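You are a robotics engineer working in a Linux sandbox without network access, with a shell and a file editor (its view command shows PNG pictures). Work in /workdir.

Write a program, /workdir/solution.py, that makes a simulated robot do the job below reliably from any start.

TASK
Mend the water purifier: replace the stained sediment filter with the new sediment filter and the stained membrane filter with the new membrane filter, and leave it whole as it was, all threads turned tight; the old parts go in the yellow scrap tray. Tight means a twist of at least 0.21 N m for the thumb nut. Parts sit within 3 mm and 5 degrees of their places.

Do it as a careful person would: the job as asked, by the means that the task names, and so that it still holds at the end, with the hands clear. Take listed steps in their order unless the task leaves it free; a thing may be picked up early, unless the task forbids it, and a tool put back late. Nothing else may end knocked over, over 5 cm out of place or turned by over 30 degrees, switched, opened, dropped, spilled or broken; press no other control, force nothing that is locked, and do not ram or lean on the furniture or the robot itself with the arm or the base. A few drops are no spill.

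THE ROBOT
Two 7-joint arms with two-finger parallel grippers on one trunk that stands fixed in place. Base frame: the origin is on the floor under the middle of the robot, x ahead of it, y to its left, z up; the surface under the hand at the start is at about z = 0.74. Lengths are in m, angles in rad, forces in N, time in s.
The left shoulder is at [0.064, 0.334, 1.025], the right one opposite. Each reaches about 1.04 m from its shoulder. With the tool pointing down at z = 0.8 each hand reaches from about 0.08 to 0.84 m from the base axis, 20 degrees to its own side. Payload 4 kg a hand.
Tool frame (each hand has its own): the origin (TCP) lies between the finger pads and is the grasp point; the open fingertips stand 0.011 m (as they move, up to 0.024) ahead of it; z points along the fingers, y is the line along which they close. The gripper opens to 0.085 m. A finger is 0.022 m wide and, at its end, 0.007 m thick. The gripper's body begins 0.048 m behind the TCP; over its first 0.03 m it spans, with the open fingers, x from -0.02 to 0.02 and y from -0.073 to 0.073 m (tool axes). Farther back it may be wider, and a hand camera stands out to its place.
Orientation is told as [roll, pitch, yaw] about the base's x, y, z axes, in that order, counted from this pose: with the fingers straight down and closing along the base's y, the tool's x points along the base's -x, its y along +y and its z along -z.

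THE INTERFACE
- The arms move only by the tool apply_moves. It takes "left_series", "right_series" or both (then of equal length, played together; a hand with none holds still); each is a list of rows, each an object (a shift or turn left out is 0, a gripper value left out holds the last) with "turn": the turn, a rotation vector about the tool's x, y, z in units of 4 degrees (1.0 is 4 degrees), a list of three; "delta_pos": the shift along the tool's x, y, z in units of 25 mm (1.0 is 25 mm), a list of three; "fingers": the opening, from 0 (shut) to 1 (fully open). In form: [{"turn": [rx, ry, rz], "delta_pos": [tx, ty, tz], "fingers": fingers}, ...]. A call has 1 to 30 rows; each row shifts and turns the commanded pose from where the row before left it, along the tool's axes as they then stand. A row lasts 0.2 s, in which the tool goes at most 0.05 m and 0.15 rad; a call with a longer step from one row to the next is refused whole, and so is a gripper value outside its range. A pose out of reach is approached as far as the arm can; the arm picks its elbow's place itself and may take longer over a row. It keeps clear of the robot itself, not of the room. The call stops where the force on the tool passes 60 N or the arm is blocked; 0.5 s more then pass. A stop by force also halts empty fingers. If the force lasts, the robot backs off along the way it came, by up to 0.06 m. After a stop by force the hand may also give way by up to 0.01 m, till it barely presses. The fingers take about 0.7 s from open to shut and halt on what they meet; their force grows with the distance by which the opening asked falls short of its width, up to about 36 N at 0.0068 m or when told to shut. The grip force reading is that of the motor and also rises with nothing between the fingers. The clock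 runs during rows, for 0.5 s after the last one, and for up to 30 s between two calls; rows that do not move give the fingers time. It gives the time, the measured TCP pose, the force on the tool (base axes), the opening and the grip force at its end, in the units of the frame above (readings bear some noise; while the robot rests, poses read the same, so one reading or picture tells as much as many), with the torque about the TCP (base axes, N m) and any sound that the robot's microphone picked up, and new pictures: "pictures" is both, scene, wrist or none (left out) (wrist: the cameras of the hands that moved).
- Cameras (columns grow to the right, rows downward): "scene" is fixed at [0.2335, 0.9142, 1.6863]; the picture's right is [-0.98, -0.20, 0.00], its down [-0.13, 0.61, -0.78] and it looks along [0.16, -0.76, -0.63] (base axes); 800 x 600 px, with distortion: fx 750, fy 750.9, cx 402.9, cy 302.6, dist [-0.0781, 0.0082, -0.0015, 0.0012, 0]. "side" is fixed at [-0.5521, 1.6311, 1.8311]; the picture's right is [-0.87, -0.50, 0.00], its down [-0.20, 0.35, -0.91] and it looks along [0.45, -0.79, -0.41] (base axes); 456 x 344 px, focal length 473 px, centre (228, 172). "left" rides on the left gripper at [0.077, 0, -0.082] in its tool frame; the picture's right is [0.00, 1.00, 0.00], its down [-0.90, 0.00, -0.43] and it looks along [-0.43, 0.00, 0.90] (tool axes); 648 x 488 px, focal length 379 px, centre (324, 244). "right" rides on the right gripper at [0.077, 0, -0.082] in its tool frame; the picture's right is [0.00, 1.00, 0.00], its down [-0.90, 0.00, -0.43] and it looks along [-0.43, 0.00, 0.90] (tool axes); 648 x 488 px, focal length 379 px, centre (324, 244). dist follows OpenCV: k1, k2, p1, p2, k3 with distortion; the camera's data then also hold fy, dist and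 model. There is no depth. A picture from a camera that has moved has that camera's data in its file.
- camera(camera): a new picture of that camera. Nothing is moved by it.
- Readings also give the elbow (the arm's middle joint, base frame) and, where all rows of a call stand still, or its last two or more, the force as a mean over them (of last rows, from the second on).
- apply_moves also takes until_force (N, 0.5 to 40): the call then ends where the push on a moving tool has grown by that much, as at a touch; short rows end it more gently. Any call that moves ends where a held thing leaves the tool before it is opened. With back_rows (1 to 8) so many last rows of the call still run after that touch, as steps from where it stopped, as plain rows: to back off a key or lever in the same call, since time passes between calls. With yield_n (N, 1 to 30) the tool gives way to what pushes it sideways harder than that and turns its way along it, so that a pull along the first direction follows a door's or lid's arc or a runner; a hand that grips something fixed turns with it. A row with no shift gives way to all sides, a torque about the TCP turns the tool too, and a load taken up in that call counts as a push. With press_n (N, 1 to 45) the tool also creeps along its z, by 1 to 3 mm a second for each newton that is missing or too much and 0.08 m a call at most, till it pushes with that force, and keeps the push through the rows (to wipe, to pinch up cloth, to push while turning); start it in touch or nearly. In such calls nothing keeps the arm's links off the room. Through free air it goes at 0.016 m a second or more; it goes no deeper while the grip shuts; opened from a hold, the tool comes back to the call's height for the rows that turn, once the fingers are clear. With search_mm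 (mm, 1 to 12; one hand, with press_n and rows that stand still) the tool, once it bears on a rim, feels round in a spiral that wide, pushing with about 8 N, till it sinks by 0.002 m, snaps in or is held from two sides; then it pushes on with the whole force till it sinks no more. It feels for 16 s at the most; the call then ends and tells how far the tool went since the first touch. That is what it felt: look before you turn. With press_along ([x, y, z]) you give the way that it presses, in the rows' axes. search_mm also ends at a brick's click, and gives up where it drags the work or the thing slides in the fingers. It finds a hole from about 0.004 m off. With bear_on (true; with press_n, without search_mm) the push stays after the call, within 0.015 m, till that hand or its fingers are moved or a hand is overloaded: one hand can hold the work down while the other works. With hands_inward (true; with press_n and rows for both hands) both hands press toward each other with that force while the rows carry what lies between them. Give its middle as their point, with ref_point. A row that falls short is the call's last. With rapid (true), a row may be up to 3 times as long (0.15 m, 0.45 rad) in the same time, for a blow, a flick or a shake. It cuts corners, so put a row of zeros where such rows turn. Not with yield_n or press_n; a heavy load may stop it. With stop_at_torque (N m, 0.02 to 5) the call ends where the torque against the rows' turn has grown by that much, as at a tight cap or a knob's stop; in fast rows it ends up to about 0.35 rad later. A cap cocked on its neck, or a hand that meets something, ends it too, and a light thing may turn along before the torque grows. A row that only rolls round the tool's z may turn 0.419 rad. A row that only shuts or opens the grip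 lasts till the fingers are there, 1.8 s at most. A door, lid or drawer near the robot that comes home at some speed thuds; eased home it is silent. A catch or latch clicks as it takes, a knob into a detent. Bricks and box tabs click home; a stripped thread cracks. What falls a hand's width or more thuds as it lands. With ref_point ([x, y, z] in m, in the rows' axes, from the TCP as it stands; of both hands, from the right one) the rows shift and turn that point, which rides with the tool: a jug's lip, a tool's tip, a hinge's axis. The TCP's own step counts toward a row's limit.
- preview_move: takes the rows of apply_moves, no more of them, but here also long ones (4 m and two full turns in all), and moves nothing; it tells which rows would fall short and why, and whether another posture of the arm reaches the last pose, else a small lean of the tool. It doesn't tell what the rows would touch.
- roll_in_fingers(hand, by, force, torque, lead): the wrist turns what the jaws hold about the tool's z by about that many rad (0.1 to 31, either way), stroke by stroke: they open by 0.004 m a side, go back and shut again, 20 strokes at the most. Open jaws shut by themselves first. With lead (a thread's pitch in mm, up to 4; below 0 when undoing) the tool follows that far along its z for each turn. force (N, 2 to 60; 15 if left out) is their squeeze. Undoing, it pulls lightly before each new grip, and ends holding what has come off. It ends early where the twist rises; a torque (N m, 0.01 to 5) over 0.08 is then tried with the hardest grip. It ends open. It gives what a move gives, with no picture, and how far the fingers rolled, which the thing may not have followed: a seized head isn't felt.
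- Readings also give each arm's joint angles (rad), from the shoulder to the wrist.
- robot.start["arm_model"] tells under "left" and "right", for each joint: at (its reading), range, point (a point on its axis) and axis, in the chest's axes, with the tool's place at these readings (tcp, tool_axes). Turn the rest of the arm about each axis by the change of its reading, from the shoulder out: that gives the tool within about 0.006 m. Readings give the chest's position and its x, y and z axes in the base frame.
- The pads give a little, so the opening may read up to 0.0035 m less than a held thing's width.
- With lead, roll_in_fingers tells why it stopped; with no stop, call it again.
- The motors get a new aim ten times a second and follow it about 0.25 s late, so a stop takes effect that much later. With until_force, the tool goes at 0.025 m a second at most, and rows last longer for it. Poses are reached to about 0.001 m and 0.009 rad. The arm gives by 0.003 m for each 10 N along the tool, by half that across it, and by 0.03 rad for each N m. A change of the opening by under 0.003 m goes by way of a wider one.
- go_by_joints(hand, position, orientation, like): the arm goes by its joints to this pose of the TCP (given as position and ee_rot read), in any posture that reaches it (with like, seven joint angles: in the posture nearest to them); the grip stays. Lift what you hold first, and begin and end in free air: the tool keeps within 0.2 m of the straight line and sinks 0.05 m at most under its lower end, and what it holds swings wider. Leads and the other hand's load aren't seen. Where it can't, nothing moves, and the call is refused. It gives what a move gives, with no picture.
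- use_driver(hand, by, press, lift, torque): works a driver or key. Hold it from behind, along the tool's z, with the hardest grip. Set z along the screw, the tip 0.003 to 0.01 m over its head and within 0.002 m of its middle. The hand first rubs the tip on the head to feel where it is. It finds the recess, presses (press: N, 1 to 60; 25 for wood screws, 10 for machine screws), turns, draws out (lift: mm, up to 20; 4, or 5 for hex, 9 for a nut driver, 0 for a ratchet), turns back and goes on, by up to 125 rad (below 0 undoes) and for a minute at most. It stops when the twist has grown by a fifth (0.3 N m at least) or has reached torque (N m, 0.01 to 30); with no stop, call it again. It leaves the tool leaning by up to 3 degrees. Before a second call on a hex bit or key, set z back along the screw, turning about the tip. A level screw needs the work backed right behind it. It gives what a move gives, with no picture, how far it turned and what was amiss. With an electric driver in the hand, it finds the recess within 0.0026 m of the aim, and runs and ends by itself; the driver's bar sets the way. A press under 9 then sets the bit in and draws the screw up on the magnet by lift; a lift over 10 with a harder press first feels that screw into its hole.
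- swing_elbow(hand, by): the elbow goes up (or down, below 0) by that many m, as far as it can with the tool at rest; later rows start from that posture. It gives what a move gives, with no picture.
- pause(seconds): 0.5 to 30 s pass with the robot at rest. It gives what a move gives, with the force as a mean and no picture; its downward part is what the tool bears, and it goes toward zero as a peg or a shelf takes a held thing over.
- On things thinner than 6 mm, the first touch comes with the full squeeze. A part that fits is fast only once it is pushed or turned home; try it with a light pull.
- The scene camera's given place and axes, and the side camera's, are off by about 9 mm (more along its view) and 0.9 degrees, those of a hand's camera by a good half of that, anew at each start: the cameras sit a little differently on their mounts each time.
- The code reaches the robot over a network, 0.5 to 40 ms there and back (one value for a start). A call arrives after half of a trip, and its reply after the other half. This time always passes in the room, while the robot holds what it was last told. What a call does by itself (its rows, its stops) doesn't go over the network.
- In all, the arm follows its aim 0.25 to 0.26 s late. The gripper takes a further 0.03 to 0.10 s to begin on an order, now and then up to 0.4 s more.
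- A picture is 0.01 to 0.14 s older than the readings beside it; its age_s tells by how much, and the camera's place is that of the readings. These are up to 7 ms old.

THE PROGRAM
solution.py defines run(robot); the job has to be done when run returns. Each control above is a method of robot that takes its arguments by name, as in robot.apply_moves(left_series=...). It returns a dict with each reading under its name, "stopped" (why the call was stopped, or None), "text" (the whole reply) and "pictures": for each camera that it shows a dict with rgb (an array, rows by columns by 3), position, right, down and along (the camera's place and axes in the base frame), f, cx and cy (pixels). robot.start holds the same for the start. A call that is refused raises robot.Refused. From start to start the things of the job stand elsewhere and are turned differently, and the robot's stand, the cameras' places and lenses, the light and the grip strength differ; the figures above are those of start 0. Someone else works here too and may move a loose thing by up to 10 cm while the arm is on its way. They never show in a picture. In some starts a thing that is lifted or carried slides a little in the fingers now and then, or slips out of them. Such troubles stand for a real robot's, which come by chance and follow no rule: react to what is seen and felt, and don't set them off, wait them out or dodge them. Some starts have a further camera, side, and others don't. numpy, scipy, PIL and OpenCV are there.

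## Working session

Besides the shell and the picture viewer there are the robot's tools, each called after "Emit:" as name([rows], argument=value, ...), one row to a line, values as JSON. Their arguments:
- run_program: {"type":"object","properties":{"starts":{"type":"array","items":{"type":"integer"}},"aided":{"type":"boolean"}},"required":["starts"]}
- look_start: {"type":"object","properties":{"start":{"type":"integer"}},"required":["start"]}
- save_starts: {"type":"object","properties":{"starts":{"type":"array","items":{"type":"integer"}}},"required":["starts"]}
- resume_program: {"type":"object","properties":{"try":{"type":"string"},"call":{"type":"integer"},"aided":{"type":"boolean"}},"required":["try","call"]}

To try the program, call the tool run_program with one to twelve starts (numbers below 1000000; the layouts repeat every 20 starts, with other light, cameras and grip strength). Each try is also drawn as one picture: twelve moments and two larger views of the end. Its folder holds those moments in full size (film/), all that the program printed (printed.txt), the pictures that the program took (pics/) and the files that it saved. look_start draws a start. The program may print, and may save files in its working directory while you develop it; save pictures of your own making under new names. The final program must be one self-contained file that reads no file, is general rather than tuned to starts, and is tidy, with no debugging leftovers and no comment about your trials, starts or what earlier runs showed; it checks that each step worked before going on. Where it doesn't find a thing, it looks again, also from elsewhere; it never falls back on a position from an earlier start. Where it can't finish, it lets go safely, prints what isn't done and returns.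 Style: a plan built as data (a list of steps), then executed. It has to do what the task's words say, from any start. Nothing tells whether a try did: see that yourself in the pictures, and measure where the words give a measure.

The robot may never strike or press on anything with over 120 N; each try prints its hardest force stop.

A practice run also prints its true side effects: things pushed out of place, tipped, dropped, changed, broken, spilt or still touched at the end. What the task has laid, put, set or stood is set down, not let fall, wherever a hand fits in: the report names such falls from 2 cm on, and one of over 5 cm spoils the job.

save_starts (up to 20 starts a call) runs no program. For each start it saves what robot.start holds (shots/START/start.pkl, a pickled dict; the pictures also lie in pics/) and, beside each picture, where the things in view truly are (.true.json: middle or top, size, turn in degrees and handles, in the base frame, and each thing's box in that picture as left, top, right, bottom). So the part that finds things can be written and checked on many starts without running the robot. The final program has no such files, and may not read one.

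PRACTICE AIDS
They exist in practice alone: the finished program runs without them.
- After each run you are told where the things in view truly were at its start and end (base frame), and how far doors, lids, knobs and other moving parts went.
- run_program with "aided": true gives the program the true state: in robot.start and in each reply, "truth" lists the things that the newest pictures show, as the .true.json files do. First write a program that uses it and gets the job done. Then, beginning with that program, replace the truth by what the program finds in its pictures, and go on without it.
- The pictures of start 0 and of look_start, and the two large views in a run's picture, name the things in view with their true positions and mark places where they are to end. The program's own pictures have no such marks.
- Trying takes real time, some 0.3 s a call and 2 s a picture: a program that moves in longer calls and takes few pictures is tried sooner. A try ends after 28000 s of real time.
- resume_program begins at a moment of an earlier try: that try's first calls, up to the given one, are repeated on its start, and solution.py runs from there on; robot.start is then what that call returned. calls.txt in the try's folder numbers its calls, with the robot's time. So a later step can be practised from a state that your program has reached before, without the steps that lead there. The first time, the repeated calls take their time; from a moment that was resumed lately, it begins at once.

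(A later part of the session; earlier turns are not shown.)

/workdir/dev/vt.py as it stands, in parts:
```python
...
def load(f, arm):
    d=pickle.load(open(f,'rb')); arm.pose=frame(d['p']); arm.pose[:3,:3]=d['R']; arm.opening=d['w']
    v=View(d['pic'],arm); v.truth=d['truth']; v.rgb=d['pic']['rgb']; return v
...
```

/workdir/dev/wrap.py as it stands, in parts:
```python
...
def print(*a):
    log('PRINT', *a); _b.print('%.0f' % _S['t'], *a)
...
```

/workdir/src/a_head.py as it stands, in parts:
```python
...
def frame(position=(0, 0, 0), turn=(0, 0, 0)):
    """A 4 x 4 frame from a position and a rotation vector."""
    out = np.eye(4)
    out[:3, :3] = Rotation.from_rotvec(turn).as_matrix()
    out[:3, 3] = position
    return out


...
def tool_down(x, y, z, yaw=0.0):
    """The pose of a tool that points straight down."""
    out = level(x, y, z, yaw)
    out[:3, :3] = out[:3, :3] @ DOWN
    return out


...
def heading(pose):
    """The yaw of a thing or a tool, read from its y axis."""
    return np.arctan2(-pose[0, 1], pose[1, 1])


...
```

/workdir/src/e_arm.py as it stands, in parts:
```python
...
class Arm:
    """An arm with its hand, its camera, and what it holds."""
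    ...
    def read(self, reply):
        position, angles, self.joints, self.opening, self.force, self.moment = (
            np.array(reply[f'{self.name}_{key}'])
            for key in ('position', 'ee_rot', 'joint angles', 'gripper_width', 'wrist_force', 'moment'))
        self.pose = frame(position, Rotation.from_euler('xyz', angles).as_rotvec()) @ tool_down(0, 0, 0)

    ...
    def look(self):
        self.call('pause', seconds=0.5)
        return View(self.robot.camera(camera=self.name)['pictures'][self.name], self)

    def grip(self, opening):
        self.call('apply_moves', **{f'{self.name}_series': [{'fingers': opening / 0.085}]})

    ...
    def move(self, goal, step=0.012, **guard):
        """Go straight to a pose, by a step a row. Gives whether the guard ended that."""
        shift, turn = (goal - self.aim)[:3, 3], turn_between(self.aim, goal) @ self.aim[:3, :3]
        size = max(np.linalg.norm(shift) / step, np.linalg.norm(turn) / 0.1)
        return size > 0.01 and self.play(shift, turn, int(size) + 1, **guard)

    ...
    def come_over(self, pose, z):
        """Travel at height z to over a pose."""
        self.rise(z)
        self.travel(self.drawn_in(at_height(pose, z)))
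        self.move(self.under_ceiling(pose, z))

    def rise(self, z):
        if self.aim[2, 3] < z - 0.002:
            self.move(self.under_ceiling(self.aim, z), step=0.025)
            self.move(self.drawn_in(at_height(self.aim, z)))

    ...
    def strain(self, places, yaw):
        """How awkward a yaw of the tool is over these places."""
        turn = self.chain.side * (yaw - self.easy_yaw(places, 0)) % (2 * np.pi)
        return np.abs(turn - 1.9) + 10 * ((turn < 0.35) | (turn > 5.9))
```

```bash
cd /workdir; sed -n 865,1000p runs/014_start6/log.txt | sed 's/head pan.*\]//' | cut -c1-170 | grep -v "fit\|LOOK" | head -80; cat runs/014_start6/printed.txt; tail -5 runs/014_start6/calls.txt | cut -c1-300
```

```text
 700 1201.5 STEP 17 tighten first nut 0.3 cpu 64
 701 1204.8    r joints [483.4 -40.2 988.3] rot [0.0, 0.0, -1.309] F [-0.4, 0.3, -0.5] M [-0.01, -0.02, 0.02] w 0.0442 elb [ 21 -16 138] 
 702 1205.5    r grip [483.6 -40.4 988.4] rot [-0.002, 0.002, -1.309] F [0.5, -0.3, 0.5] M [-0.02, 0.0, 0.01] w 0.0442 elb [ 21 -16 138] 
 705 1207.7    r rows2 [485.4 -41.7 972.3] rot [-0.002, 0.0, -1.309] F [-0.7, 0.8, 0.5] M [-0.02, -0.01, -0.03] w 0.0442 elb [ 21 -16 138] 
 708 1211.5    r rows9 until_force=5 [485.8 -42.  933.5] rot [-0.002, 0.002, -1.309] F [0.0, -0.1, 0.0] M [0.01, 0.03, 0.05] w 0.0442 elb [ 22 -15 137] 
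 709 1212.4    r grip [484.6 -42.  933.5] rot [-0.003, 0.002, -1.31] F [-1.9, -1.1, 2.3] M [-0.16, 0.31, -0.04] w 0.0291 elb [ 22 -15 137] 
 710 1213.2    r rows16 stop_at_torque=0.1 [484.6 -42.3 933.5] rot [-0.005, -0.002, -1.359] F [-2.6, 1.3, 3.0] M [-0.14, 0.0, -0.68] w 0.0282 elb [ 22 -15 137]  TORQUE
 711 1213.9    r rows1 [484.6 -42.3 933.5] rot [-0.005, 0.0, -1.372] F [-0.2, -0.5, -0.2] M [0.03, 0.02, 0.29] w 0.0282 elb [ 22 -15 137] 
 712 1214.6    r rows1 [484.5 -42.  933.5] rot [-0.004, 0.0, -1.403] F [0.4, 0.5, 0.7] M [0.08, 0.1, 0.52] w 0.0276 elb [ 22 -15 137] 
 713 1215.5    r grip [484.9 -42.1 932.8] rot [-0.003, 0.0, -1.422] F [-0.3, -0.8, 0.9] M [0.01, 0.0, -0.01] w 0.0435 elb [ 22 -15 137] 
 714 1216.6    r rows3 [483.5 -41.8 988. ] rot [-0.003, 0.0, -1.422] F [-0.3, -0.3, -1.0] M [-0.02, -0.02, 0.0] w 0.0435 elb [ 21 -16 138] 
 714 1216.6 STEP 18 tighten second nut 0.3 cpu 65
 715 1221.4    r joints [ 656.5 -311.   987.9] rot [-0.002, 0.004, -0.785] F [-0.9, 0.0, -0.6] M [0.01, -0.02, -0.03] w 0.0439 elb [ 36 -22 130] 
 716 1222.1    r grip [ 656.6 -311.1  988. ] rot [-0.002, 0.004, -0.785] F [0.0, -0.3, -0.3] M [0.0, -0.01, -0.01] w 0.0439 elb [ 36 -22 130] 
 719 1224.7    r rows2 [ 654.9 -310.5  972.1] rot [-0.002, 0.004, -0.785] F [0.9, -0.1, -0.3] M [0.03, 0.04, 0.01] w 0.0437 elb [ 36 -22 130] 
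 722 1227.2    r rows1 [ 655.  -310.8  972.8] rot [-0.002, 0.004, -0.785] F [-0.5, -0.1, 0.6] M [-0.03, 0.0, -0.01] w 0.0437 elb [ 36 -22 130] 
 723 1229.5    r rows9 until_force=5 [ 655.1 -311.4  932.6] rot [-0.002, 0.004, -0.785] F [0.1, 0.1, -1.4] M [0.03, 0.05, 0.01] w 0.0437 elb [ 36 -21 129] 
 724 1230.6    r grip [ 654.9 -311.1  933.8] rot [0.0, 0.004, -0.785] F [1.0, 1.4, 0.3] M [-0.21, 0.19, 0.08] w 0.0299 elb [ 36 -20 129] 
 725 1231.4    r rows24 stop_at_torque=0.1 [ 655.1 -311.4  933.8] rot [0.0, 0.003, -0.8] F [1.9, 0.7, -0.2] M [0.04, 0.11, -0.18] w 0.0293 elb [ 36 -21 129]  TORQUE
 726 1232.1    r rows1 [ 655.1 -311.3  933.8] rot [0.002, 0.003, -0.834] F [-0.9, 0.2, 1.2] M [0.09, -0.04, 0.07] w 0.0289 elb [ 36 -21 129] 
 727 1232.8    r rows1 [ 655.1 -311.4  933.8] rot [0.002, 0.004, -0.873] F [0.7, -0.2, 0.6] M [0.01, -0.01, 0.06] w 0.0286 elb [ 36 -21 129] 
 728 1233.5    r rows1 [ 655.1 -311.3  933.9] rot [0.002, 0.005, -0.916] F [-0.6, 0.6, 2.1] M [-0.09, 0.05, -0.01] w 0.028 elb [ 36 -20 129] 
 729 1234.2    r rows1 [ 655.1 -311.4  933.9] rot [0.002, 0.005, -0.951] F [1.0, 0.8, 0.4] M [-0.08, 0.0, 0.19] w 0.028 elb [ 36 -20 129] 
 730 1235.0    r rows1 [ 655.1 -311.4  933.9] rot [0.002, 0.005, -0.988] F [0.6, -0.2, 0.0] M [0.13, -0.08, 0.13] w 0.028 elb [ 37 -20 129] 
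 731 1235.7    r rows1 [ 655.1 -311.3  933.9] rot [0.002, 0.005, -1.028] F [0.3, 1.0, 0.3] M [-0.03, -0.01, 0.16] w 0.028 elb [ 37 -20 128] 
 732 1236.4    r rows1 [ 655.1 -311.3  933.9] rot [0.0, 0.005, -1.068] F [-0.5, -0.7, 0.0] M [-0.01, -0.15, 0.13] w 0.028 elb [ 37 -20 129] 
 733 1237.1    r rows1 [ 655.2 -311.4  933.8] rot [0.0, 0.004, -1.1] F [-1.5, -2.7, 2.1] M [-0.03, 0.05, 0.54] w 0.0277 elb [ 36 -20 129] 
 734 1238.0    r grip [ 655.3 -310.2  933.5] rot [0.0, 0.004, -1.117] F [-0.5, -0.1, 0.8] M [-0.03, 0.0, 0.0] w 0.0434 elb [ 37 -20 128] 
 735 1239.1    r rows3 [ 654.  -310.8  987.4] rot [0.0, 0.004, -1.117] F [-0.3, -0.6, 0.1] M [-0.01, -0.01, -0.03] w 0.0434 elb [ 36 -21 130] 
 735 1239.1 STEP 19 put_in second pipe cpu 67
 736 1241.2    r joints [ 521.3 -113.3  988.8] rot [0.0, -0.003, -0.99] F [-0.7, 0.4, -0.2] M [0.0, 0.02, 0.01] w 0.0434 elb [ 23 -18 138] 
 737 1243.1    r joints [388.7  84.8 989.4] rot [-0.002, 0.0, -0.785] F [0.4, -0.1, -0.6] M [0.04, -0.01, 0.04] w 0.0434 elb [ 16 -12 137] 
 738 1243.8    r grip [388.7  84.7 989.5] rot [-0.002, 0.0, -0.785] F [0.1, -0.9, 0.7] M [-0.01, 0.03, -0.04] w 0.0398 elb [ 16 -12 137] 
 741 1248.4    r rows15 [390.   84.1 820. ] rot [-0.003, 0.0, -0.787] F [-0.1, -0.4, -0.6] M [0.0, -0.01, -0.02] w 0.0398 elb [ 19  -7 132] 
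 744 1250.3    r rows1 [388.9  84.3 820.4] rot [-0.003, 0.0, -0.787] F [-0.3, 1.2, -0.7] M [-0.03, -0.03, 0.0] w 0.0398 elb [ 19  -7 132] 
 745 1253.2    r rows11 until_force=5 [389.3  84.  771. ] rot [-0.002, 0.0, -0.786] F [0.7, -0.3, 0.1] M [0.01, 0.01, -0.02] w 0.0398 elb [ 21  -5 130] 
 746 1254.3    r grip [389.5  83.9 770.9] rot [-0.002, 0.0, -0.786] F [0.2, 0.3, 0.2] M [-0.01, 0.01, 0.05] w 0.0141 elb [ 21  -5 130] 
 747 1256.2    r rows7 until_force=12 [389.4  84.2 800.8] rot [-0.002, 0.0, -0.787] F [0.0, 0.2, 0.0] M [0.03, 0.0, 0.01] w 0.0141 elb [ 20  -6 132] 
 748 1258.3    r rows8 [388.   84.1 991.5] rot [-0.003, -0.002, -0.785] F [0.1, 0.4, -1.3] M [-0.01, 0.02, 0.01] w 0.0141 elb [ 16 -12 137] 
 749 1261.0    r joints [ 560.2 -273.1  989.8] rot [0.005, -0.002, -1.007] F [-0.2, -0.2, 0.1] M [-0.04, 0.02, 0.03] w 0.0136 elb [ 26 -22 138] 
 752 1263.8    r joints [ 611.1 -241.6  989.9] rot [0.002, -0.002, -1.007] F [0.4, 0.1, -0.1] M [0.0, 0.0, 0.0] w 0.0136 elb [ 30 -22 135] 
 753 1264.5    r rows1 [ 611.4 -241.5  978.5] rot [0.002, -0.002, -1.007] F [-0.1, 0.2, 0.8] M [-0.03, 0.01, 0.01] w 0.0136 elb [ 30 -21 135] 
 756 1266.7    r rows1 [ 611.2 -241.4  979.6] rot [0.002, -0.004, -1.007] F [0.2, -0.2, -0.5] M [-0.03, 0.0, 0.01] w 0.0136 elb [ 30 -21 135] 
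 757 1271.7    r rows26 until_force=4 [ 611.2 -241.8  939. ] rot [0.002, -0.002, -1.007] F [0.1, 0.5, 0.1] M [0.01, 0.02, -0.03] w 0.0136 elb [ 31 -21 134]  FORCE
 758 1273.4    r rows6 until_force=8 [ 611.3 -241.8  939. ] rot [0.003, -0.002, -1.005] F [-2.2, -0.7, 5.3] M [-0.05, 0.03, 0.05] w 0.0136 elb [ 31 -21 134] 
 759 1275.0    r grip [ 611.3 -241.9  939. ] rot [0.002, -0.002, -1.007] F [0.1, 0.0, -0.4] M [0.04, 0.01, -0.01] w 0.0406 elb [ 31 -21 134] 
 760 1276.0    r rows3 [ 611.9 -241.7  993.3] rot [0.002, -0.002, -1.007] F [-0.3, -0.1, 0.7] M [-0.01, 0.01, 0.02] w 0.0406 elb [ 30 -22 135] 
 762 1277.1 STEP 20 put_in first pipe cpu 69
 763 1280.2    r joints [ 441.9 -231.9  989.9] rot [0.0, 0.0, -1.578] F [0.5, 0.2, -1.3] M [0.02, -0.02, -0.02] w 0.0406 elb [ 15 -21 142] 
 764 1280.9    r grip [ 442.  -231.8  989.9] rot [-0.002, -0.002, -1.578] F [-0.4, -0.7, -0.5] M [0.0, -0.01, -0.01] w 0.0406 elb [ 15 -21 142] 
 767 1285.6    r rows15 [ 441.7 -233.8  819.8] rot [-0.004, -0.002, -1.578] F [-0.2, -0.1, 0.5] M [0.01, 0.0, 0.0] w 0.0406 elb [ 24 -16 136] 
 770 1287.4    r rows1 [ 441.7 -233.6  820.2] rot [-0.002, -0.002, -1.578] F [0.1, -0.7, 0.3] M [0.01, -0.04, 0.0] w 0.0406 elb [ 25 -16 136] 
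 771 1290.1    r rows11 until_force=5 [ 442.7 -232.7  770.8] rot [-0.004, -0.002, -1.578] F [0.1, -0.2, -0.3] M [0.01, 0.01, 0.0] w 0.0406 elb [ 28 -15 134] 
 772 1291.2    r grip [ 442.7 -232.7  771. ] rot [-0.002, -0.002, -1.578] F [-1.1, 0.2, 0.5] M [0.02, 0.02, -0.01] w 0.0142 elb [ 28 -15 134] 
 773 1293.1    r rows7 until_force=12 [ 442.  -233.6  801.4] rot [-0.002, -0.002, -1.578] F [0.6, -0.2, -0.7] M [-0.01, 0.02, -0.01] w 0.0142 elb [ 26 -16 135] 
 774 1295.2    r rows8 [ 440.4 -234.4  991.8] rot [-0.004, -0.002, -1.578] F [0.7, 0.6, -0.6] M [0.03, 0.0, -0.02] w 0.0142 elb [ 15 -21 142] 
 775 1297.0    r joints [ 478.5 -144.8  989.5] rot [0.002, 0.004, -1.002] F [-0.1, -0.9, -0.9] M [-0.01, -0.01, 0.0] w 0.0142 elb [ 19 -19 140] 
 778 1299.7    r joints [ 528.9 -111.9  989.9] rot [-0.002, 0.0, -1.004] F [-0.4, 0.4, -1.0] M [-0.02, 0.05, -0.04] w 0.0135 elb [ 23 -18 138] 
 779 1300.4    r rows1 [ 528.8 -112.1  978.9] rot [0.0, 0.0, -1.004] F [-0.3, -0.2, -0.7] M [0.02, -0.02, 0.02] w 0.0135 elb [ 23 -18 137] 
 782 1302.5    r rows1 [ 529.8 -112.2  978.7] rot [0.0, 0.0, -1.004] F [-0.5, -0.4, 0.0] M [0.01, 0.01, -0.02] w 0.0135 elb [ 23 -18 138] 
 783 1307.6    r rows26 until_force=4 [ 529.7 -112.1  938.8] rot [0.0, -0.002, -1.004] F [0.8, -0.9, 1.0] M [-0.03, 0.02, -0.01] w 0.0135 elb [ 24 -17 137]  FORCE
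 784 1309.3    r rows6 until_force=8 [ 529.9 -112.1  938.8] rot [0.002, -0.002, -1.002] F [1.2, -0.4, 7.4] M [-0.01, 0.05, -0.04] w 0.0135 elb [ 25 -17 137] 
 785 1310.6    r grip [ 529.7 -112.1  938.7] rot [-0.002, -0.002, -1.002] F [-0.1, -0.1, 0.8] M [0.02, -0.02, -0.01] w 0.0406 elb [ 25 -17 137] 
 786 1311.7    r rows3 [ 530.1 -111.4  990.6] rot [0.0, -0.002, -1.002] F [1.0, -0.7, -1.3] M [0.01, 0.02, -0.01] w 0.0406 elb [ 24 -18 138] 
 788 1312.7 STEP 21 withdraw cpu 71
 789 1318.0    r joints [ 340.  -279.8 1200.2] rot [0.0, -0.003, -0.599] F [-0.6, 1.1, 0.4] M [-0.01, -0.01, 0.01] w 0.0406 elb [  4 -20 143] 
 789 1318.0 PRINT The purifier is mended.
 789 1318.0 END cpu 71
713 put_in: the clamp plate is not where it was
772 put_in: the clamp plate does not sit in its place
1172 tighten: the second nut does not get tight
1318 The purifier is mended.
785 1310.6 s apply_moves
786 1311.7 s apply_moves
787 1312.7 s pause
788 1312.7 s camera
789 1318.0 s go_by_joints
```

```bash
cd /workdir; python3 - <<'E'
import pickle
L=[]
with open('runs/014_start6/views.pkl','rb') as f:
    while True:
        try: L.append(pickle.load(f))
        except EOFError: break
print(len(L))
for x in L[-1]['truth']: print(x)
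for d in L:
    if d['n']>440:
        print(d['n'], [(x['centre'],x['yaw'],x.get('tilt')) for x in d['truth'] if x['name'] in('thumb nut','clamp plate')])
E
```

```text
92
{'name': 'purifier base', 'centre': [0.57, -0.176, 0.829], 'size': [0.36, 0.11, 0.179], 'yaw': -58.0, 'tilt': 0, 'foot_top_z': [0.74, 0.919]}
{'name': 'sediment filter', 'centre': [0.509, -0.08, 0.846], 'size': [0.052, 0.052, 0.152], 'yaw': -126.0, 'tilt': 0, 'foot_top_z': [0.77, 0.922]}
{'name': 'carbon filter', 'centre': [0.55, -0.144, 0.846], 'size': [0.052, 0.052, 0.152], 'yaw': -58.0, 'tilt': 0, 'foot_top_z': [0.77, 0.922]}
{'name': 'membrane filter', 'centre': [0.59, -0.209, 0.846], 'size': [0.052, 0.052, 0.152], 'yaw': 172.0, 'tilt': 0, 'foot_top_z': [0.77, 0.922]}
{'name': 'polishing filter', 'centre': [0.631, -0.272, 0.846], 'size': [0.052, 0.052, 0.152], 'yaw': -58.0, 'tilt': 0, 'foot_top_z': [0.77, 0.922]}
{'name': 'clamp plate', 'centre': [0.569, -0.177, 0.912], 'size': [0.35, 0.048, 0.034], 'yaw': 122.0, 'tilt': 0, 'foot_top_z': [0.895, 0.929]}
{'name': 'link pipe', 'centre': [0.529, -0.112, 0.923], 'size': [0.095, 0.019, 0.031], 'yaw': -58.0, 'tilt': 0, 'foot_top_z': [0.908, 0.939]}
{'name': 'link pipe', 'centre': [0.61, -0.241, 0.923], 'size': [0.095, 0.019, 0.031], 'yaw': -58.0, 'tilt': 0, 'foot_top_z': [0.908, 0.939]}
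{'name': 'thumb nut', 'centre': [0.484, -0.041, 0.914], 'size': [0.03, 0.03, 0.018], 'yaw': 77.0, 'tilt': 0, 'foot_top_z': [0.905, 0.923]}
{'name': 'thumb nut', 'centre': [0.655, -0.311, 0.914], 'size': [0.03, 0.03, 0.018], 'yaw': 50.0, 'tilt': 0, 'foot_top_z': [0.905, 0.923]}
{'name': 'stained sediment filter', 'centre': [0.491, -0.438, 0.82], 'size': [0.052, 0.052, 0.152], 'yaw': -120.0, 'tilt': 0, 'foot_top_z': [0.744, 0.896]}
{'name': 'stained membrane filter', 'centre': [0.583, -0.468, 0.82], 'size': [0.052, 0.052, 0.152], 'yaw': -45.0, 'tilt': 0, 'foot_top_z': [0.744, 0.896]}
{'name': 'scrap', 'top': [0.535, -0.459, 0.744], 'size': [0.144, 0.194], 'yaw': -96.0}
{'name': 'purifier leaflet', 'centre': [0.839, -0.12, 0.873], 'size': [0.42, 0.193, 0.265], 'yaw': -87.0, 'tilt': 0, 'foot_top_z': [0.74, 1.005]}
{'name': 'blue lock grip', 'centre': [0.475, 0.19, 0.752], 'size': [0.02, 0.02, 0.025], 'yaw': -90.0, 'tilt': 0, 'foot_top_z': [0.74, 0.765]}
{'name': 'black can cover', 'centre': [0.6, 0.205, 0.762], 'size': [0.097, 0.14, 0.045], 'yaw': -90.0, 'tilt': 0, 'foot_top_z': [0.74, 0.785]}
446 [([0.52, -0.208, 0.975], 122.0, 0), ([0.487, 0.066, 0.749], 77.0, 0), ([0.505, -0.305, 0.749], 21.0, 0)]
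454 [([0.57, -0.176, 0.912], 122.0, 0), ([0.487, 0.066, 0.749], 77.0, 0), ([0.505, -0.305, 0.749], 21.0, 0)]
458 [([0.57, -0.176, 0.912], 122.0, 0), ([0.487, 0.066, 0.749], 77.0, 0), ([0.505, -0.305, 0.749], 21.0, 0)]
461 [([0.57, -0.176, 0.912], 122.0, 0), ([0.487, 0.066, 0.749], 77.0, 0), ([0.505, -0.305, 0.749], 21.0, 0)]
469 [([0.57, -0.176, 0.912], 122.0, 0), ([0.487, 0.066, 0.749], 77.0, 0), ([0.598, -0.294, 0.968], 50.0, 1)]
473 [([0.57, -0.176, 0.912], 122.0, 0), ([0.487, 0.066, 0.749], 77.0, 0), ([0.654, -0.313, 0.961], 50.0, 1)]
512 [([0.57, -0.176, 0.912], 122.0, 0), ([0.487, 0.066, 0.749], 77.0, 0), ([0.655, -0.311, 0.916], 55.0, 0)]
515 [([0.57, -0.176, 0.912], 122.0, 0), ([0.487, 0.066, 0.749], 77.0, 0), ([0.655, -0.311, 0.916], 55.0, 0)]
523 [([0.57, -0.176, 0.912], 122.0, 0), ([0.426, -0.056, 0.968], 128.0, 0), ([0.655, -0.311, 0.916], 55.0, 0)]
527 [([0.57, -0.176, 0.912], 122.0, 0), ([0.485, -0.04, 0.96], 128.0, 0), ([0.655, -0.311, 0.916], 55.0, 0)]
566 [([0.57, -0.176, 0.912], 122.0, 0), ([0.484, -0.041, 0.916], 133.0, 0), ([0.655, -0.311, 0.916], 55.0, 0)]
569 [([0.57, -0.176, 0.912], 122.0, 0), ([0.484, -0.041, 0.916], 133.0, 0), ([0.655, -0.311, 0.916], 55.0, 0)]
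599 [([0.57, -0.176, 0.913], 123.0, 0), ([0.484, -0.041, 0.914], 69.0, 0), ([0.655, -0.312, 0.916], 55.0, 0)]
602 [([0.57, -0.176, 0.913], 123.0, 0), ([0.484, -0.041, 0.914], 69.0, 0), ([0.655, -0.312, 0.916], 55.0, 0)]
683 [([0.569, -0.177, 0.912], 122.0, 0), ([0.484, -0.041, 0.914], 71.0, 0), ([0.655, -0.311, 0.914], 72.0, 0)]
686 [([0.569, -0.177, 0.912], 122.0, 0), ([0.484, -0.041, 0.914], 71.0, 0), ([0.655, -0.311, 0.914], 72.0, 0)]
704 [([0.569, -0.177, 0.912], 122.0, 0), ([0.484, -0.041, 0.914], 71.0, 0), ([0.655, -0.311, 0.914], 50.0, 0)]
707 [([0.569, -0.177, 0.912], 122.0, 0), ([0.484, -0.041, 0.914], 71.0, 0), ([0.655, -0.311, 0.914], 50.0, 0)]
718 [([0.569, -0.177, 0.912], 122.0, 0), ([0.484, -0.041, 0.914], 77.0, 0), ([0.655, -0.311, 0.914], 50.0, 0)]
721 [([0.569, -0.177, 0.912], 122.0, 0), ([0.484, -0.041, 0.914], 77.0, 0), ([0.655, -0.311, 0.914], 50.0, 0)]
740 [([0.569, -0.177, 0.912], 122.0, 0), ([0.484, -0.041, 0.914], 77.0, 0), ([0.655, -0.311, 0.914], 50.0, 0)]
743 [([0.569, -0.177, 0.912], 122.0, 0), ([0.484, -0.041, 0.914], 77.0, 0), ([0.655, -0.311, 0.914], 50.0, 0)]
751 [([0.569, -0.177, 0.912], 122.0, 0), ([0.484, -0.041, 0.914], 77.0, 0), ([0.655, -0.311, 0.914], 50.0, 0)]
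755 [([0.569, -0.177, 0.912], 122.0, 0), ([0.484, -0.041, 0.914], 77.0, 0), ([0.655, -0.311, 0.914], 50.0, 0)]
762 [([0.569, -0.177, 0.912], 122.0, 0), ([0.484, -0.041, 0.914], 77.0, 0), ([0.655, -0.311, 0.914], 50.0, 0)]
766 [([0.569, -0.177, 0.912], 122.0, 0), ([0.484, -0.041, 0.914], 77.0, 0), ([0.655, -0.311, 0.914], 50.0, 0)]
769 [([0.569, -0.177, 0.912], 122.0, 0), ([0.484, -0.041, 0.914], 77.0, 0), ([0.655, -0.311, 0.914], 50.0, 0)]
777 [([0.569, -0.177, 0.912], 122.0, 0), ([0.484, -0.041, 0.914], 77.0, 0), ([0.655, -0.311, 0.914], 50.0, 0)]
781 [([0.569, -0.177, 0.912], 122.0, 0), ([0.484, -0.041, 0.914], 77.0, 0), ([0.655, -0.311, 0.914], 50.0, 0)]
788 [([0.569, -0.177, 0.912], 122.0, 0), ([0.484, -0.041, 0.914], 77.0, 0), ([0.655, -0.311, 0.914], 50.0, 0)]
```

```bash
cd /workdir; cat > dev/x1.py <<'E'

def run(robot):
    arm = Arm(robot, 'right')
    tr = robot.start['truth']
    nuts = [x for x in tr if x['name'] == 'thumb nut']; b = [x for x in tr if x['name'] == 'purifier base'][0]
    print(nuts, b)
    def step(a, c, still=3):
        rows = [{'turn': [0, 0, -a / np.radians(4)]}] + [{}] * still
        r = robot.apply_moves(right_series=rows); arm.read(r); arm.aim = arm.aim @ frame(turn=(0, 0, -a))
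        n = [x for x in r.get('truth', []) if x['name'] == 'thumb nut' and np.hypot(*(np.array(x['centre'][:2]) - c)) < 0.02]
        ex = [l for l in r['text'].split('\n') if 'heard' in l or 'mean' in l]
        print('%.3f aim %.3f' % (heading(arm.pose), heading(arm.aim)), 'M', arm.moment, 'F', arm.force, arm.opening, n and n[0]['yaw'], ex, r['stopped'] or '')
        return r
    for k, nut in enumerate(nuts):
        c = np.array(nut['centre'][:2]); yaw = np.radians(b['yaw'])
        yaw = min((yaw - 0.5, yaw - 0.5 + np.pi), key=lambda y: arm.strain(c, y))
        arm.come_over(tool_down(*c, 0.933, yaw), 0.99); arm.grip(0.042); arm.look()
        arm.move(tool_down(*c, 0.933, yaw), step=0.005, until_force=5); arm.grip(0)
        print('--- nut', k); r = step(0, c); print(r['text'])
        if k == 0:
            for i in range(24): step(0.025, c)
            for i in range(4): step(0.1, c)
            print('back')
            for i in range(4): step(-0.1, c)
            for i in range(90):
                step(-0.012, c)
                if arm.moment[2] > 1.5: break
        else:
            for i in range(10): step(0.1, c)
            r = robot.roll_in_fingers(hand='right', by=3, torque=0.3, lead=1.25); print(r['text']); arm.read(r); arm.aim = arm.pose
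            arm.grip(0)
            for i in range(24): step(0.025, c)
        arm.grip(0.042); arm.rise(0.99)
E
cat src/a_head.py src/b_models.py src/c_vision.py src/e_arm.py dev/x1.py > solution.py
```

```text
(no output)
```

Emit:
run_program(starts=[0], aided=true)

```text
start 0: the program crashed; ended at 5 s after 2 calls; force stops 0; side effects: none; picture: runs/015_start0/film.png
truly, at the start (base frame, m): purifier base middle [0.449, -0.055, 0.829], turned -128.0 degrees; sediment filter middle [0.43, 0.191, 0.816], turned -139.0 degrees; carbon filter middle [0.473, -0.025, 0.846], turned -128.0 degrees; membrane filter middle [0.532, 0.203, 0.816], turned -15.0 degrees; polishing filter middle [0.379, -0.144, 0.846], turned -128.0 degrees; clamp plate middle [0.449, -0.055, 0.912], turned -128.0 degrees; link pipe middle [0.496, 0.005, 0.923], turned -128.0 degrees; link pipe middle [0.402, -0.115, 0.923], turned -128.0 degrees; thumb nut middle [0.548, 0.071, 0.914], turned -128.0 degrees; thumb nut middle [0.35, -0.181, 0.914], turned -128.0 degrees; stained sediment filter middle [0.52, 0.035, 0.846], turned -128.0 degrees; stained membrane filter middle [0.426, -0.085, 0.846], turned -128.0 degrees; scrap top [0.482, -0.359, 0.744], turned -97.0 degrees; yellow scrap tray middle [0.482, -0.359, 0.762], turned -97.0 degrees
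truly, at the end (base frame, m): purifier base middle [0.449, -0.055, 0.829], turned -128.0 degrees; sediment filter middle [0.43, 0.191, 0.816], turned -139.0 degrees; carbon filter middle [0.473, -0.025, 0.846], turned -128.0 degrees; membrane filter middle [0.532, 0.203, 0.816], turned -15.0 degrees; polishing filter middle [0.379, -0.144, 0.846], turned -128.0 degrees; clamp plate middle [0.449, -0.055, 0.912], turned -128.0 degrees; link pipe middle [0.496, 0.005, 0.923], turned -128.0 degrees; link pipe middle [0.402, -0.115, 0.923], turned -128.0 degrees; thumb nut middle [0.548, 0.071, 0.914], turned -128.0 degrees; thumb nut middle [0.35, -0.181, 0.914], turned -128.0 degrees; stained sediment filter middle [0.52, 0.035, 0.846], turned -128.0 degrees; stained membrane filter middle [0.426, -0.085, 0.846], turned -128.0 degrees; scrap top [0.482, -0.359, 0.744], turned -97.0 degrees; purifier leaflet middle [0.742, 0.008, 0.873], turned -89.0 degrees; yellow scrap tray middle [0.482, -0.359, 0.762], turned -97.0 degrees
[{'name': 'thumb nut', 'centre': [0.548, 0.071, 0.914], 'size': [0.03, 0.03, 0.018], 'yaw': -128.0, 'tilt': 0, 'foot_top_z': [0.905, 0.923]}, {'name': 'thumb nut', 'centre': [0.35, -0.181, 0.914], 'size': [0.03, 0.03, 0.018], 'yaw': -128.0, 'tilt': 0, 'foot_top_z': [0.905, 0.923]}] {'name': 'purifier base', 'centre': [0.449, -0.055, 0.829], 'size': [0.36, 0.11, 0.179], 'yaw': -128.0, 'tilt': 0, 'foot_top_z': [0.74, 0.919]}
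Traceback (most recent call last):
  File "solution.py", line 467, in call
    reply = getattr(self.robot, control)(**arguments)
Refused: it found no way there; nothing moved

During handling of the above exception, another exception occurred:

Traceback (most recent call last):
  File "solution.py", line 600, in run
    arm.come_over(tool_down(*c, 0.933, yaw), 0.99); arm.grip(0.042); arm.look()
    ~~~~~~~~~~~~~^^^^^^^^^^^^^^^^^^^^^^^^^^^^^^^^^
  File "solution.py", line 565, in come_over
    self.travel(self.drawn_in(at_height(pose, z)))
    ~~~~~~~~~~~^^^^^^^^^^^^^^^^^^^^^^^^^^^^^^^^^^^
  File "solution.py", line 535, in travel
    return self.travel(goal)
           ~~~~~~~~~~~^^^^^^
  File "solution.py", line 537, in travel
    stopped = self.call('go_by_joints', hand=self.name, position=goal[:3, 3].tolist(),
  File "solution.py", line 469, in call
    raise Trouble(f'{control} was refused: {refusal}')
<run_path>.Trouble: go_by_joints was refused: it found no way there; nothing moved
```

```bash
cd /workdir; sed -i "s/^    arm = Arm(robot, 'right')/    arm = Arm(robot, 'right'); l = Arm(robot, 'left'); l.travel(l.rest)/; s/^    print(nuts, b)//" dev/x1.py; cat src/a_head.py src/b_models.py src/c_vision.py src/e_arm.py dev/x1.py > solution.py
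```

```text
(no output)
```

Emit:
run_program(starts=[0], aided=true)

```text
start 0: the program ran to its end; ended at 269 s after 181 calls; force stops 0; side effects: none; picture: runs/016_start0/film.png
truly, at the start (base frame, m): purifier base middle [0.449, -0.055, 0.829], turned -128.0 degrees; sediment filter middle [0.43, 0.191, 0.816], turned -139.0 degrees; carbon filter middle [0.473, -0.025, 0.846], turned -128.0 degrees; membrane filter middle [0.532, 0.203, 0.816], turned -15.0 degrees; polishing filter middle [0.379, -0.144, 0.846], turned -128.0 degrees; clamp plate middle [0.449, -0.055, 0.912], turned -128.0 degrees; link pipe middle [0.496, 0.005, 0.923], turned -128.0 degrees; link pipe middle [0.402, -0.115, 0.923], turned -128.0 degrees; thumb nut middle [0.548, 0.071, 0.914], turned -128.0 degrees; thumb nut middle [0.35, -0.181, 0.914], turned -128.0 degrees; stained sediment filter middle [0.52, 0.035, 0.846], turned -128.0 degrees; stained membrane filter middle [0.426, -0.085, 0.846], turned -128.0 degrees; scrap top [0.482, -0.359, 0.744], turned -97.0 degrees; yellow scrap tray middle [0.482, -0.359, 0.762], turned -97.0 degrees
truly, at the end (base frame, m): purifier base middle [0.449, -0.055, 0.829], turned -128.0 degrees; sediment filter middle [0.43, 0.191, 0.816], turned -139.0 degrees; carbon filter middle [0.473, -0.025, 0.846], turned -128.0 degrees; membrane filter middle [0.532, 0.203, 0.816], turned -15.0 degrees; polishing filter middle [0.379, -0.144, 0.846], turned -128.0 degrees; clamp plate middle [0.449, -0.055, 0.912], turned -128.0 degrees; link pipe middle [0.496, 0.005, 0.923], turned -128.0 degrees; link pipe middle [0.402, -0.115, 0.923], turned -128.0 degrees; thumb nut middle [0.548, 0.071,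 0.914], turned -161.0 degrees; thumb nut middle [0.35, -0.181, 0.914], turned -137.0 degrees; stained sediment filter middle [0.52, 0.035, 0.846], turned -128.0 degrees; stained membrane filter middle [0.426, -0.085, 0.846], turned -128.0 degrees; scrap top [0.482, -0.359, 0.744], turned -97.0 degrees; yellow scrap tray middle [0.482, -0.359, 0.762], turned -97.0 degrees; orange gas can middle [0.41, 0.425, 0.805], turned -90.0 degrees; green battery middle [0.355, 0.36, 0.765], turned -90.0 degrees
]'] 
-2.363 aim -2.358 M [-0.14 -0.34  0.02] F [-0.7  0.5  0.5] 0.028 -159.0 ['left_mean force: [0.08, 0.24, 0.06]', 'right_mean force: [-0.27, -0.04, 0.82]'] 
-2.335 aim -2.333 M [-0.21 -0.42  0.08] F [-1.1  1.  -0.5] 0.028 -157.0 ['left_mean force: [0.04, 0.22, -0.04]', 'right_mean force: [-0.48, -0.35, 0.88]'] 
-2.311 aim -2.308 M [ 0.19  0.03 -0.05] F [-1.6  0.6  3.1] 0.028 -156.0 ['left_mean force: [-0.06, -0.18, -0.02]', 'right_mean force: [0.36, -0.09, 0.87]'] 
-2.285 aim -2.283 M [-0.14  0.04 -0.18] F [1.5 1.  0.4] 0.028 -154.0 ['left_mean force: [0.3, 0.15, -0.25]', 'right_mean force: [0.44, 0.13, -0.3]'] 
-2.259 aim -2.258 M [-0.09 -0.34  0.16] F [-1.  -0.5  0.1] 0.028 -153.0 ['left_mean force: [-0.1, 0.0, -0.01]', 'right_mean force: [-0.55, -0.01, 1.07]'] 
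-2.234 aim -2.233 M [-0.25 -0.12  0.01] F [-1.1  1.2  0.3] 0.028 -151.0 ['left_mean force: [-0.12, -0.15, 0.21]', 'right_mean force: [-2.86, -0.16, 1.73]'] 
-2.211 aim -2.208 M [-0.14  0.23 -0.2 ] F [ 1.6  0.2 -0.8] 0.028 -150.0 ['left_mean force: [-0.04, -0.08, 0.03]', 'right_mean force: [-0.48, 0.1, 0.78]'] 
-2.182 aim -2.183 M [-0.05 -0.31  0.15] F [-0.4  0.5 -2.1] 0.0276 -148.0 ['left_mean force: [0.17, 0.24, 0.11]', 'right_mean force: [0.22, 0.41, -0.77]'] 
-2.157 aim -2.158 M [ 0.17  0.39 -0.25] F [ 1.7 -0.5  0.1] 0.0276 -147.0 ['left_mean force: [0.27, 0.15, 0.32]', 'right_mean force: [0.38, 0.31, -0.09]'] 
-2.131 aim -2.133 M [-0.11  0.2  -0.18] F [ 2.3  0.4 -3.8] 0.0276 -145.0 ['left_mean force: [-0.12, -0.11, 0.35]', 'right_mean force: [0.19, 0.17, -1.87]'] 
-2.108 aim -2.108 M [-0.21  0.01 -0.02] F [ 2.   0.6 -5.2] 0.0276 -144.0 ['left_mean force: [-0.14, 0.18, 0.2]', 'right_mean force: [0.31, 0.52, -2.01]'] 
-2.080 aim -2.083 M [-0.18 -0.27  0.1 ] F [ 0.5  1.4 -4.4] 0.0276 -142.0 ['left_mean force: [-0.02, -0.06, -0.24]', 'right_mean force: [-0.01, 0.17, -2.1]'] 
-2.054 aim -2.058 M [-0.2  -0.05  0.05] F [-2.3  0.4 -1.1] 0.0276 -141.0 ['left_mean force: [0.01, 0.04, -0.09]', 'right_mean force: [-2.95, -0.47, -0.41]'] 
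-2.033 aim -2.033 M [ 0.15  0.22 -0.17] F [-6.5 -3.1  0.3] 0.0276 -140.0 ['left_mean force: [0.37, 0.28, 0.09]', 'right_mean force: [-5.06, -1.22, 0.71]'] 
-2.011 aim -2.008 M [ 0.05  0.13 -0.2 ] F [-5.7 -1.4  0.4] 0.0276 -138.0 ['left_mean force: [-0.12, -0.03, -0.1]', 'right_mean force: [-5.74, -1.32, -0.23]'] 
-1.986 aim -1.983 M [-0.23  0.    0.07] F [-3.4 -1.  -0.9] 0.0276 -137.0 ['left_mean force: [0.15, -0.13, 0.0]', 'right_mean force: [-5.43, -1.43, -0.19]']
```

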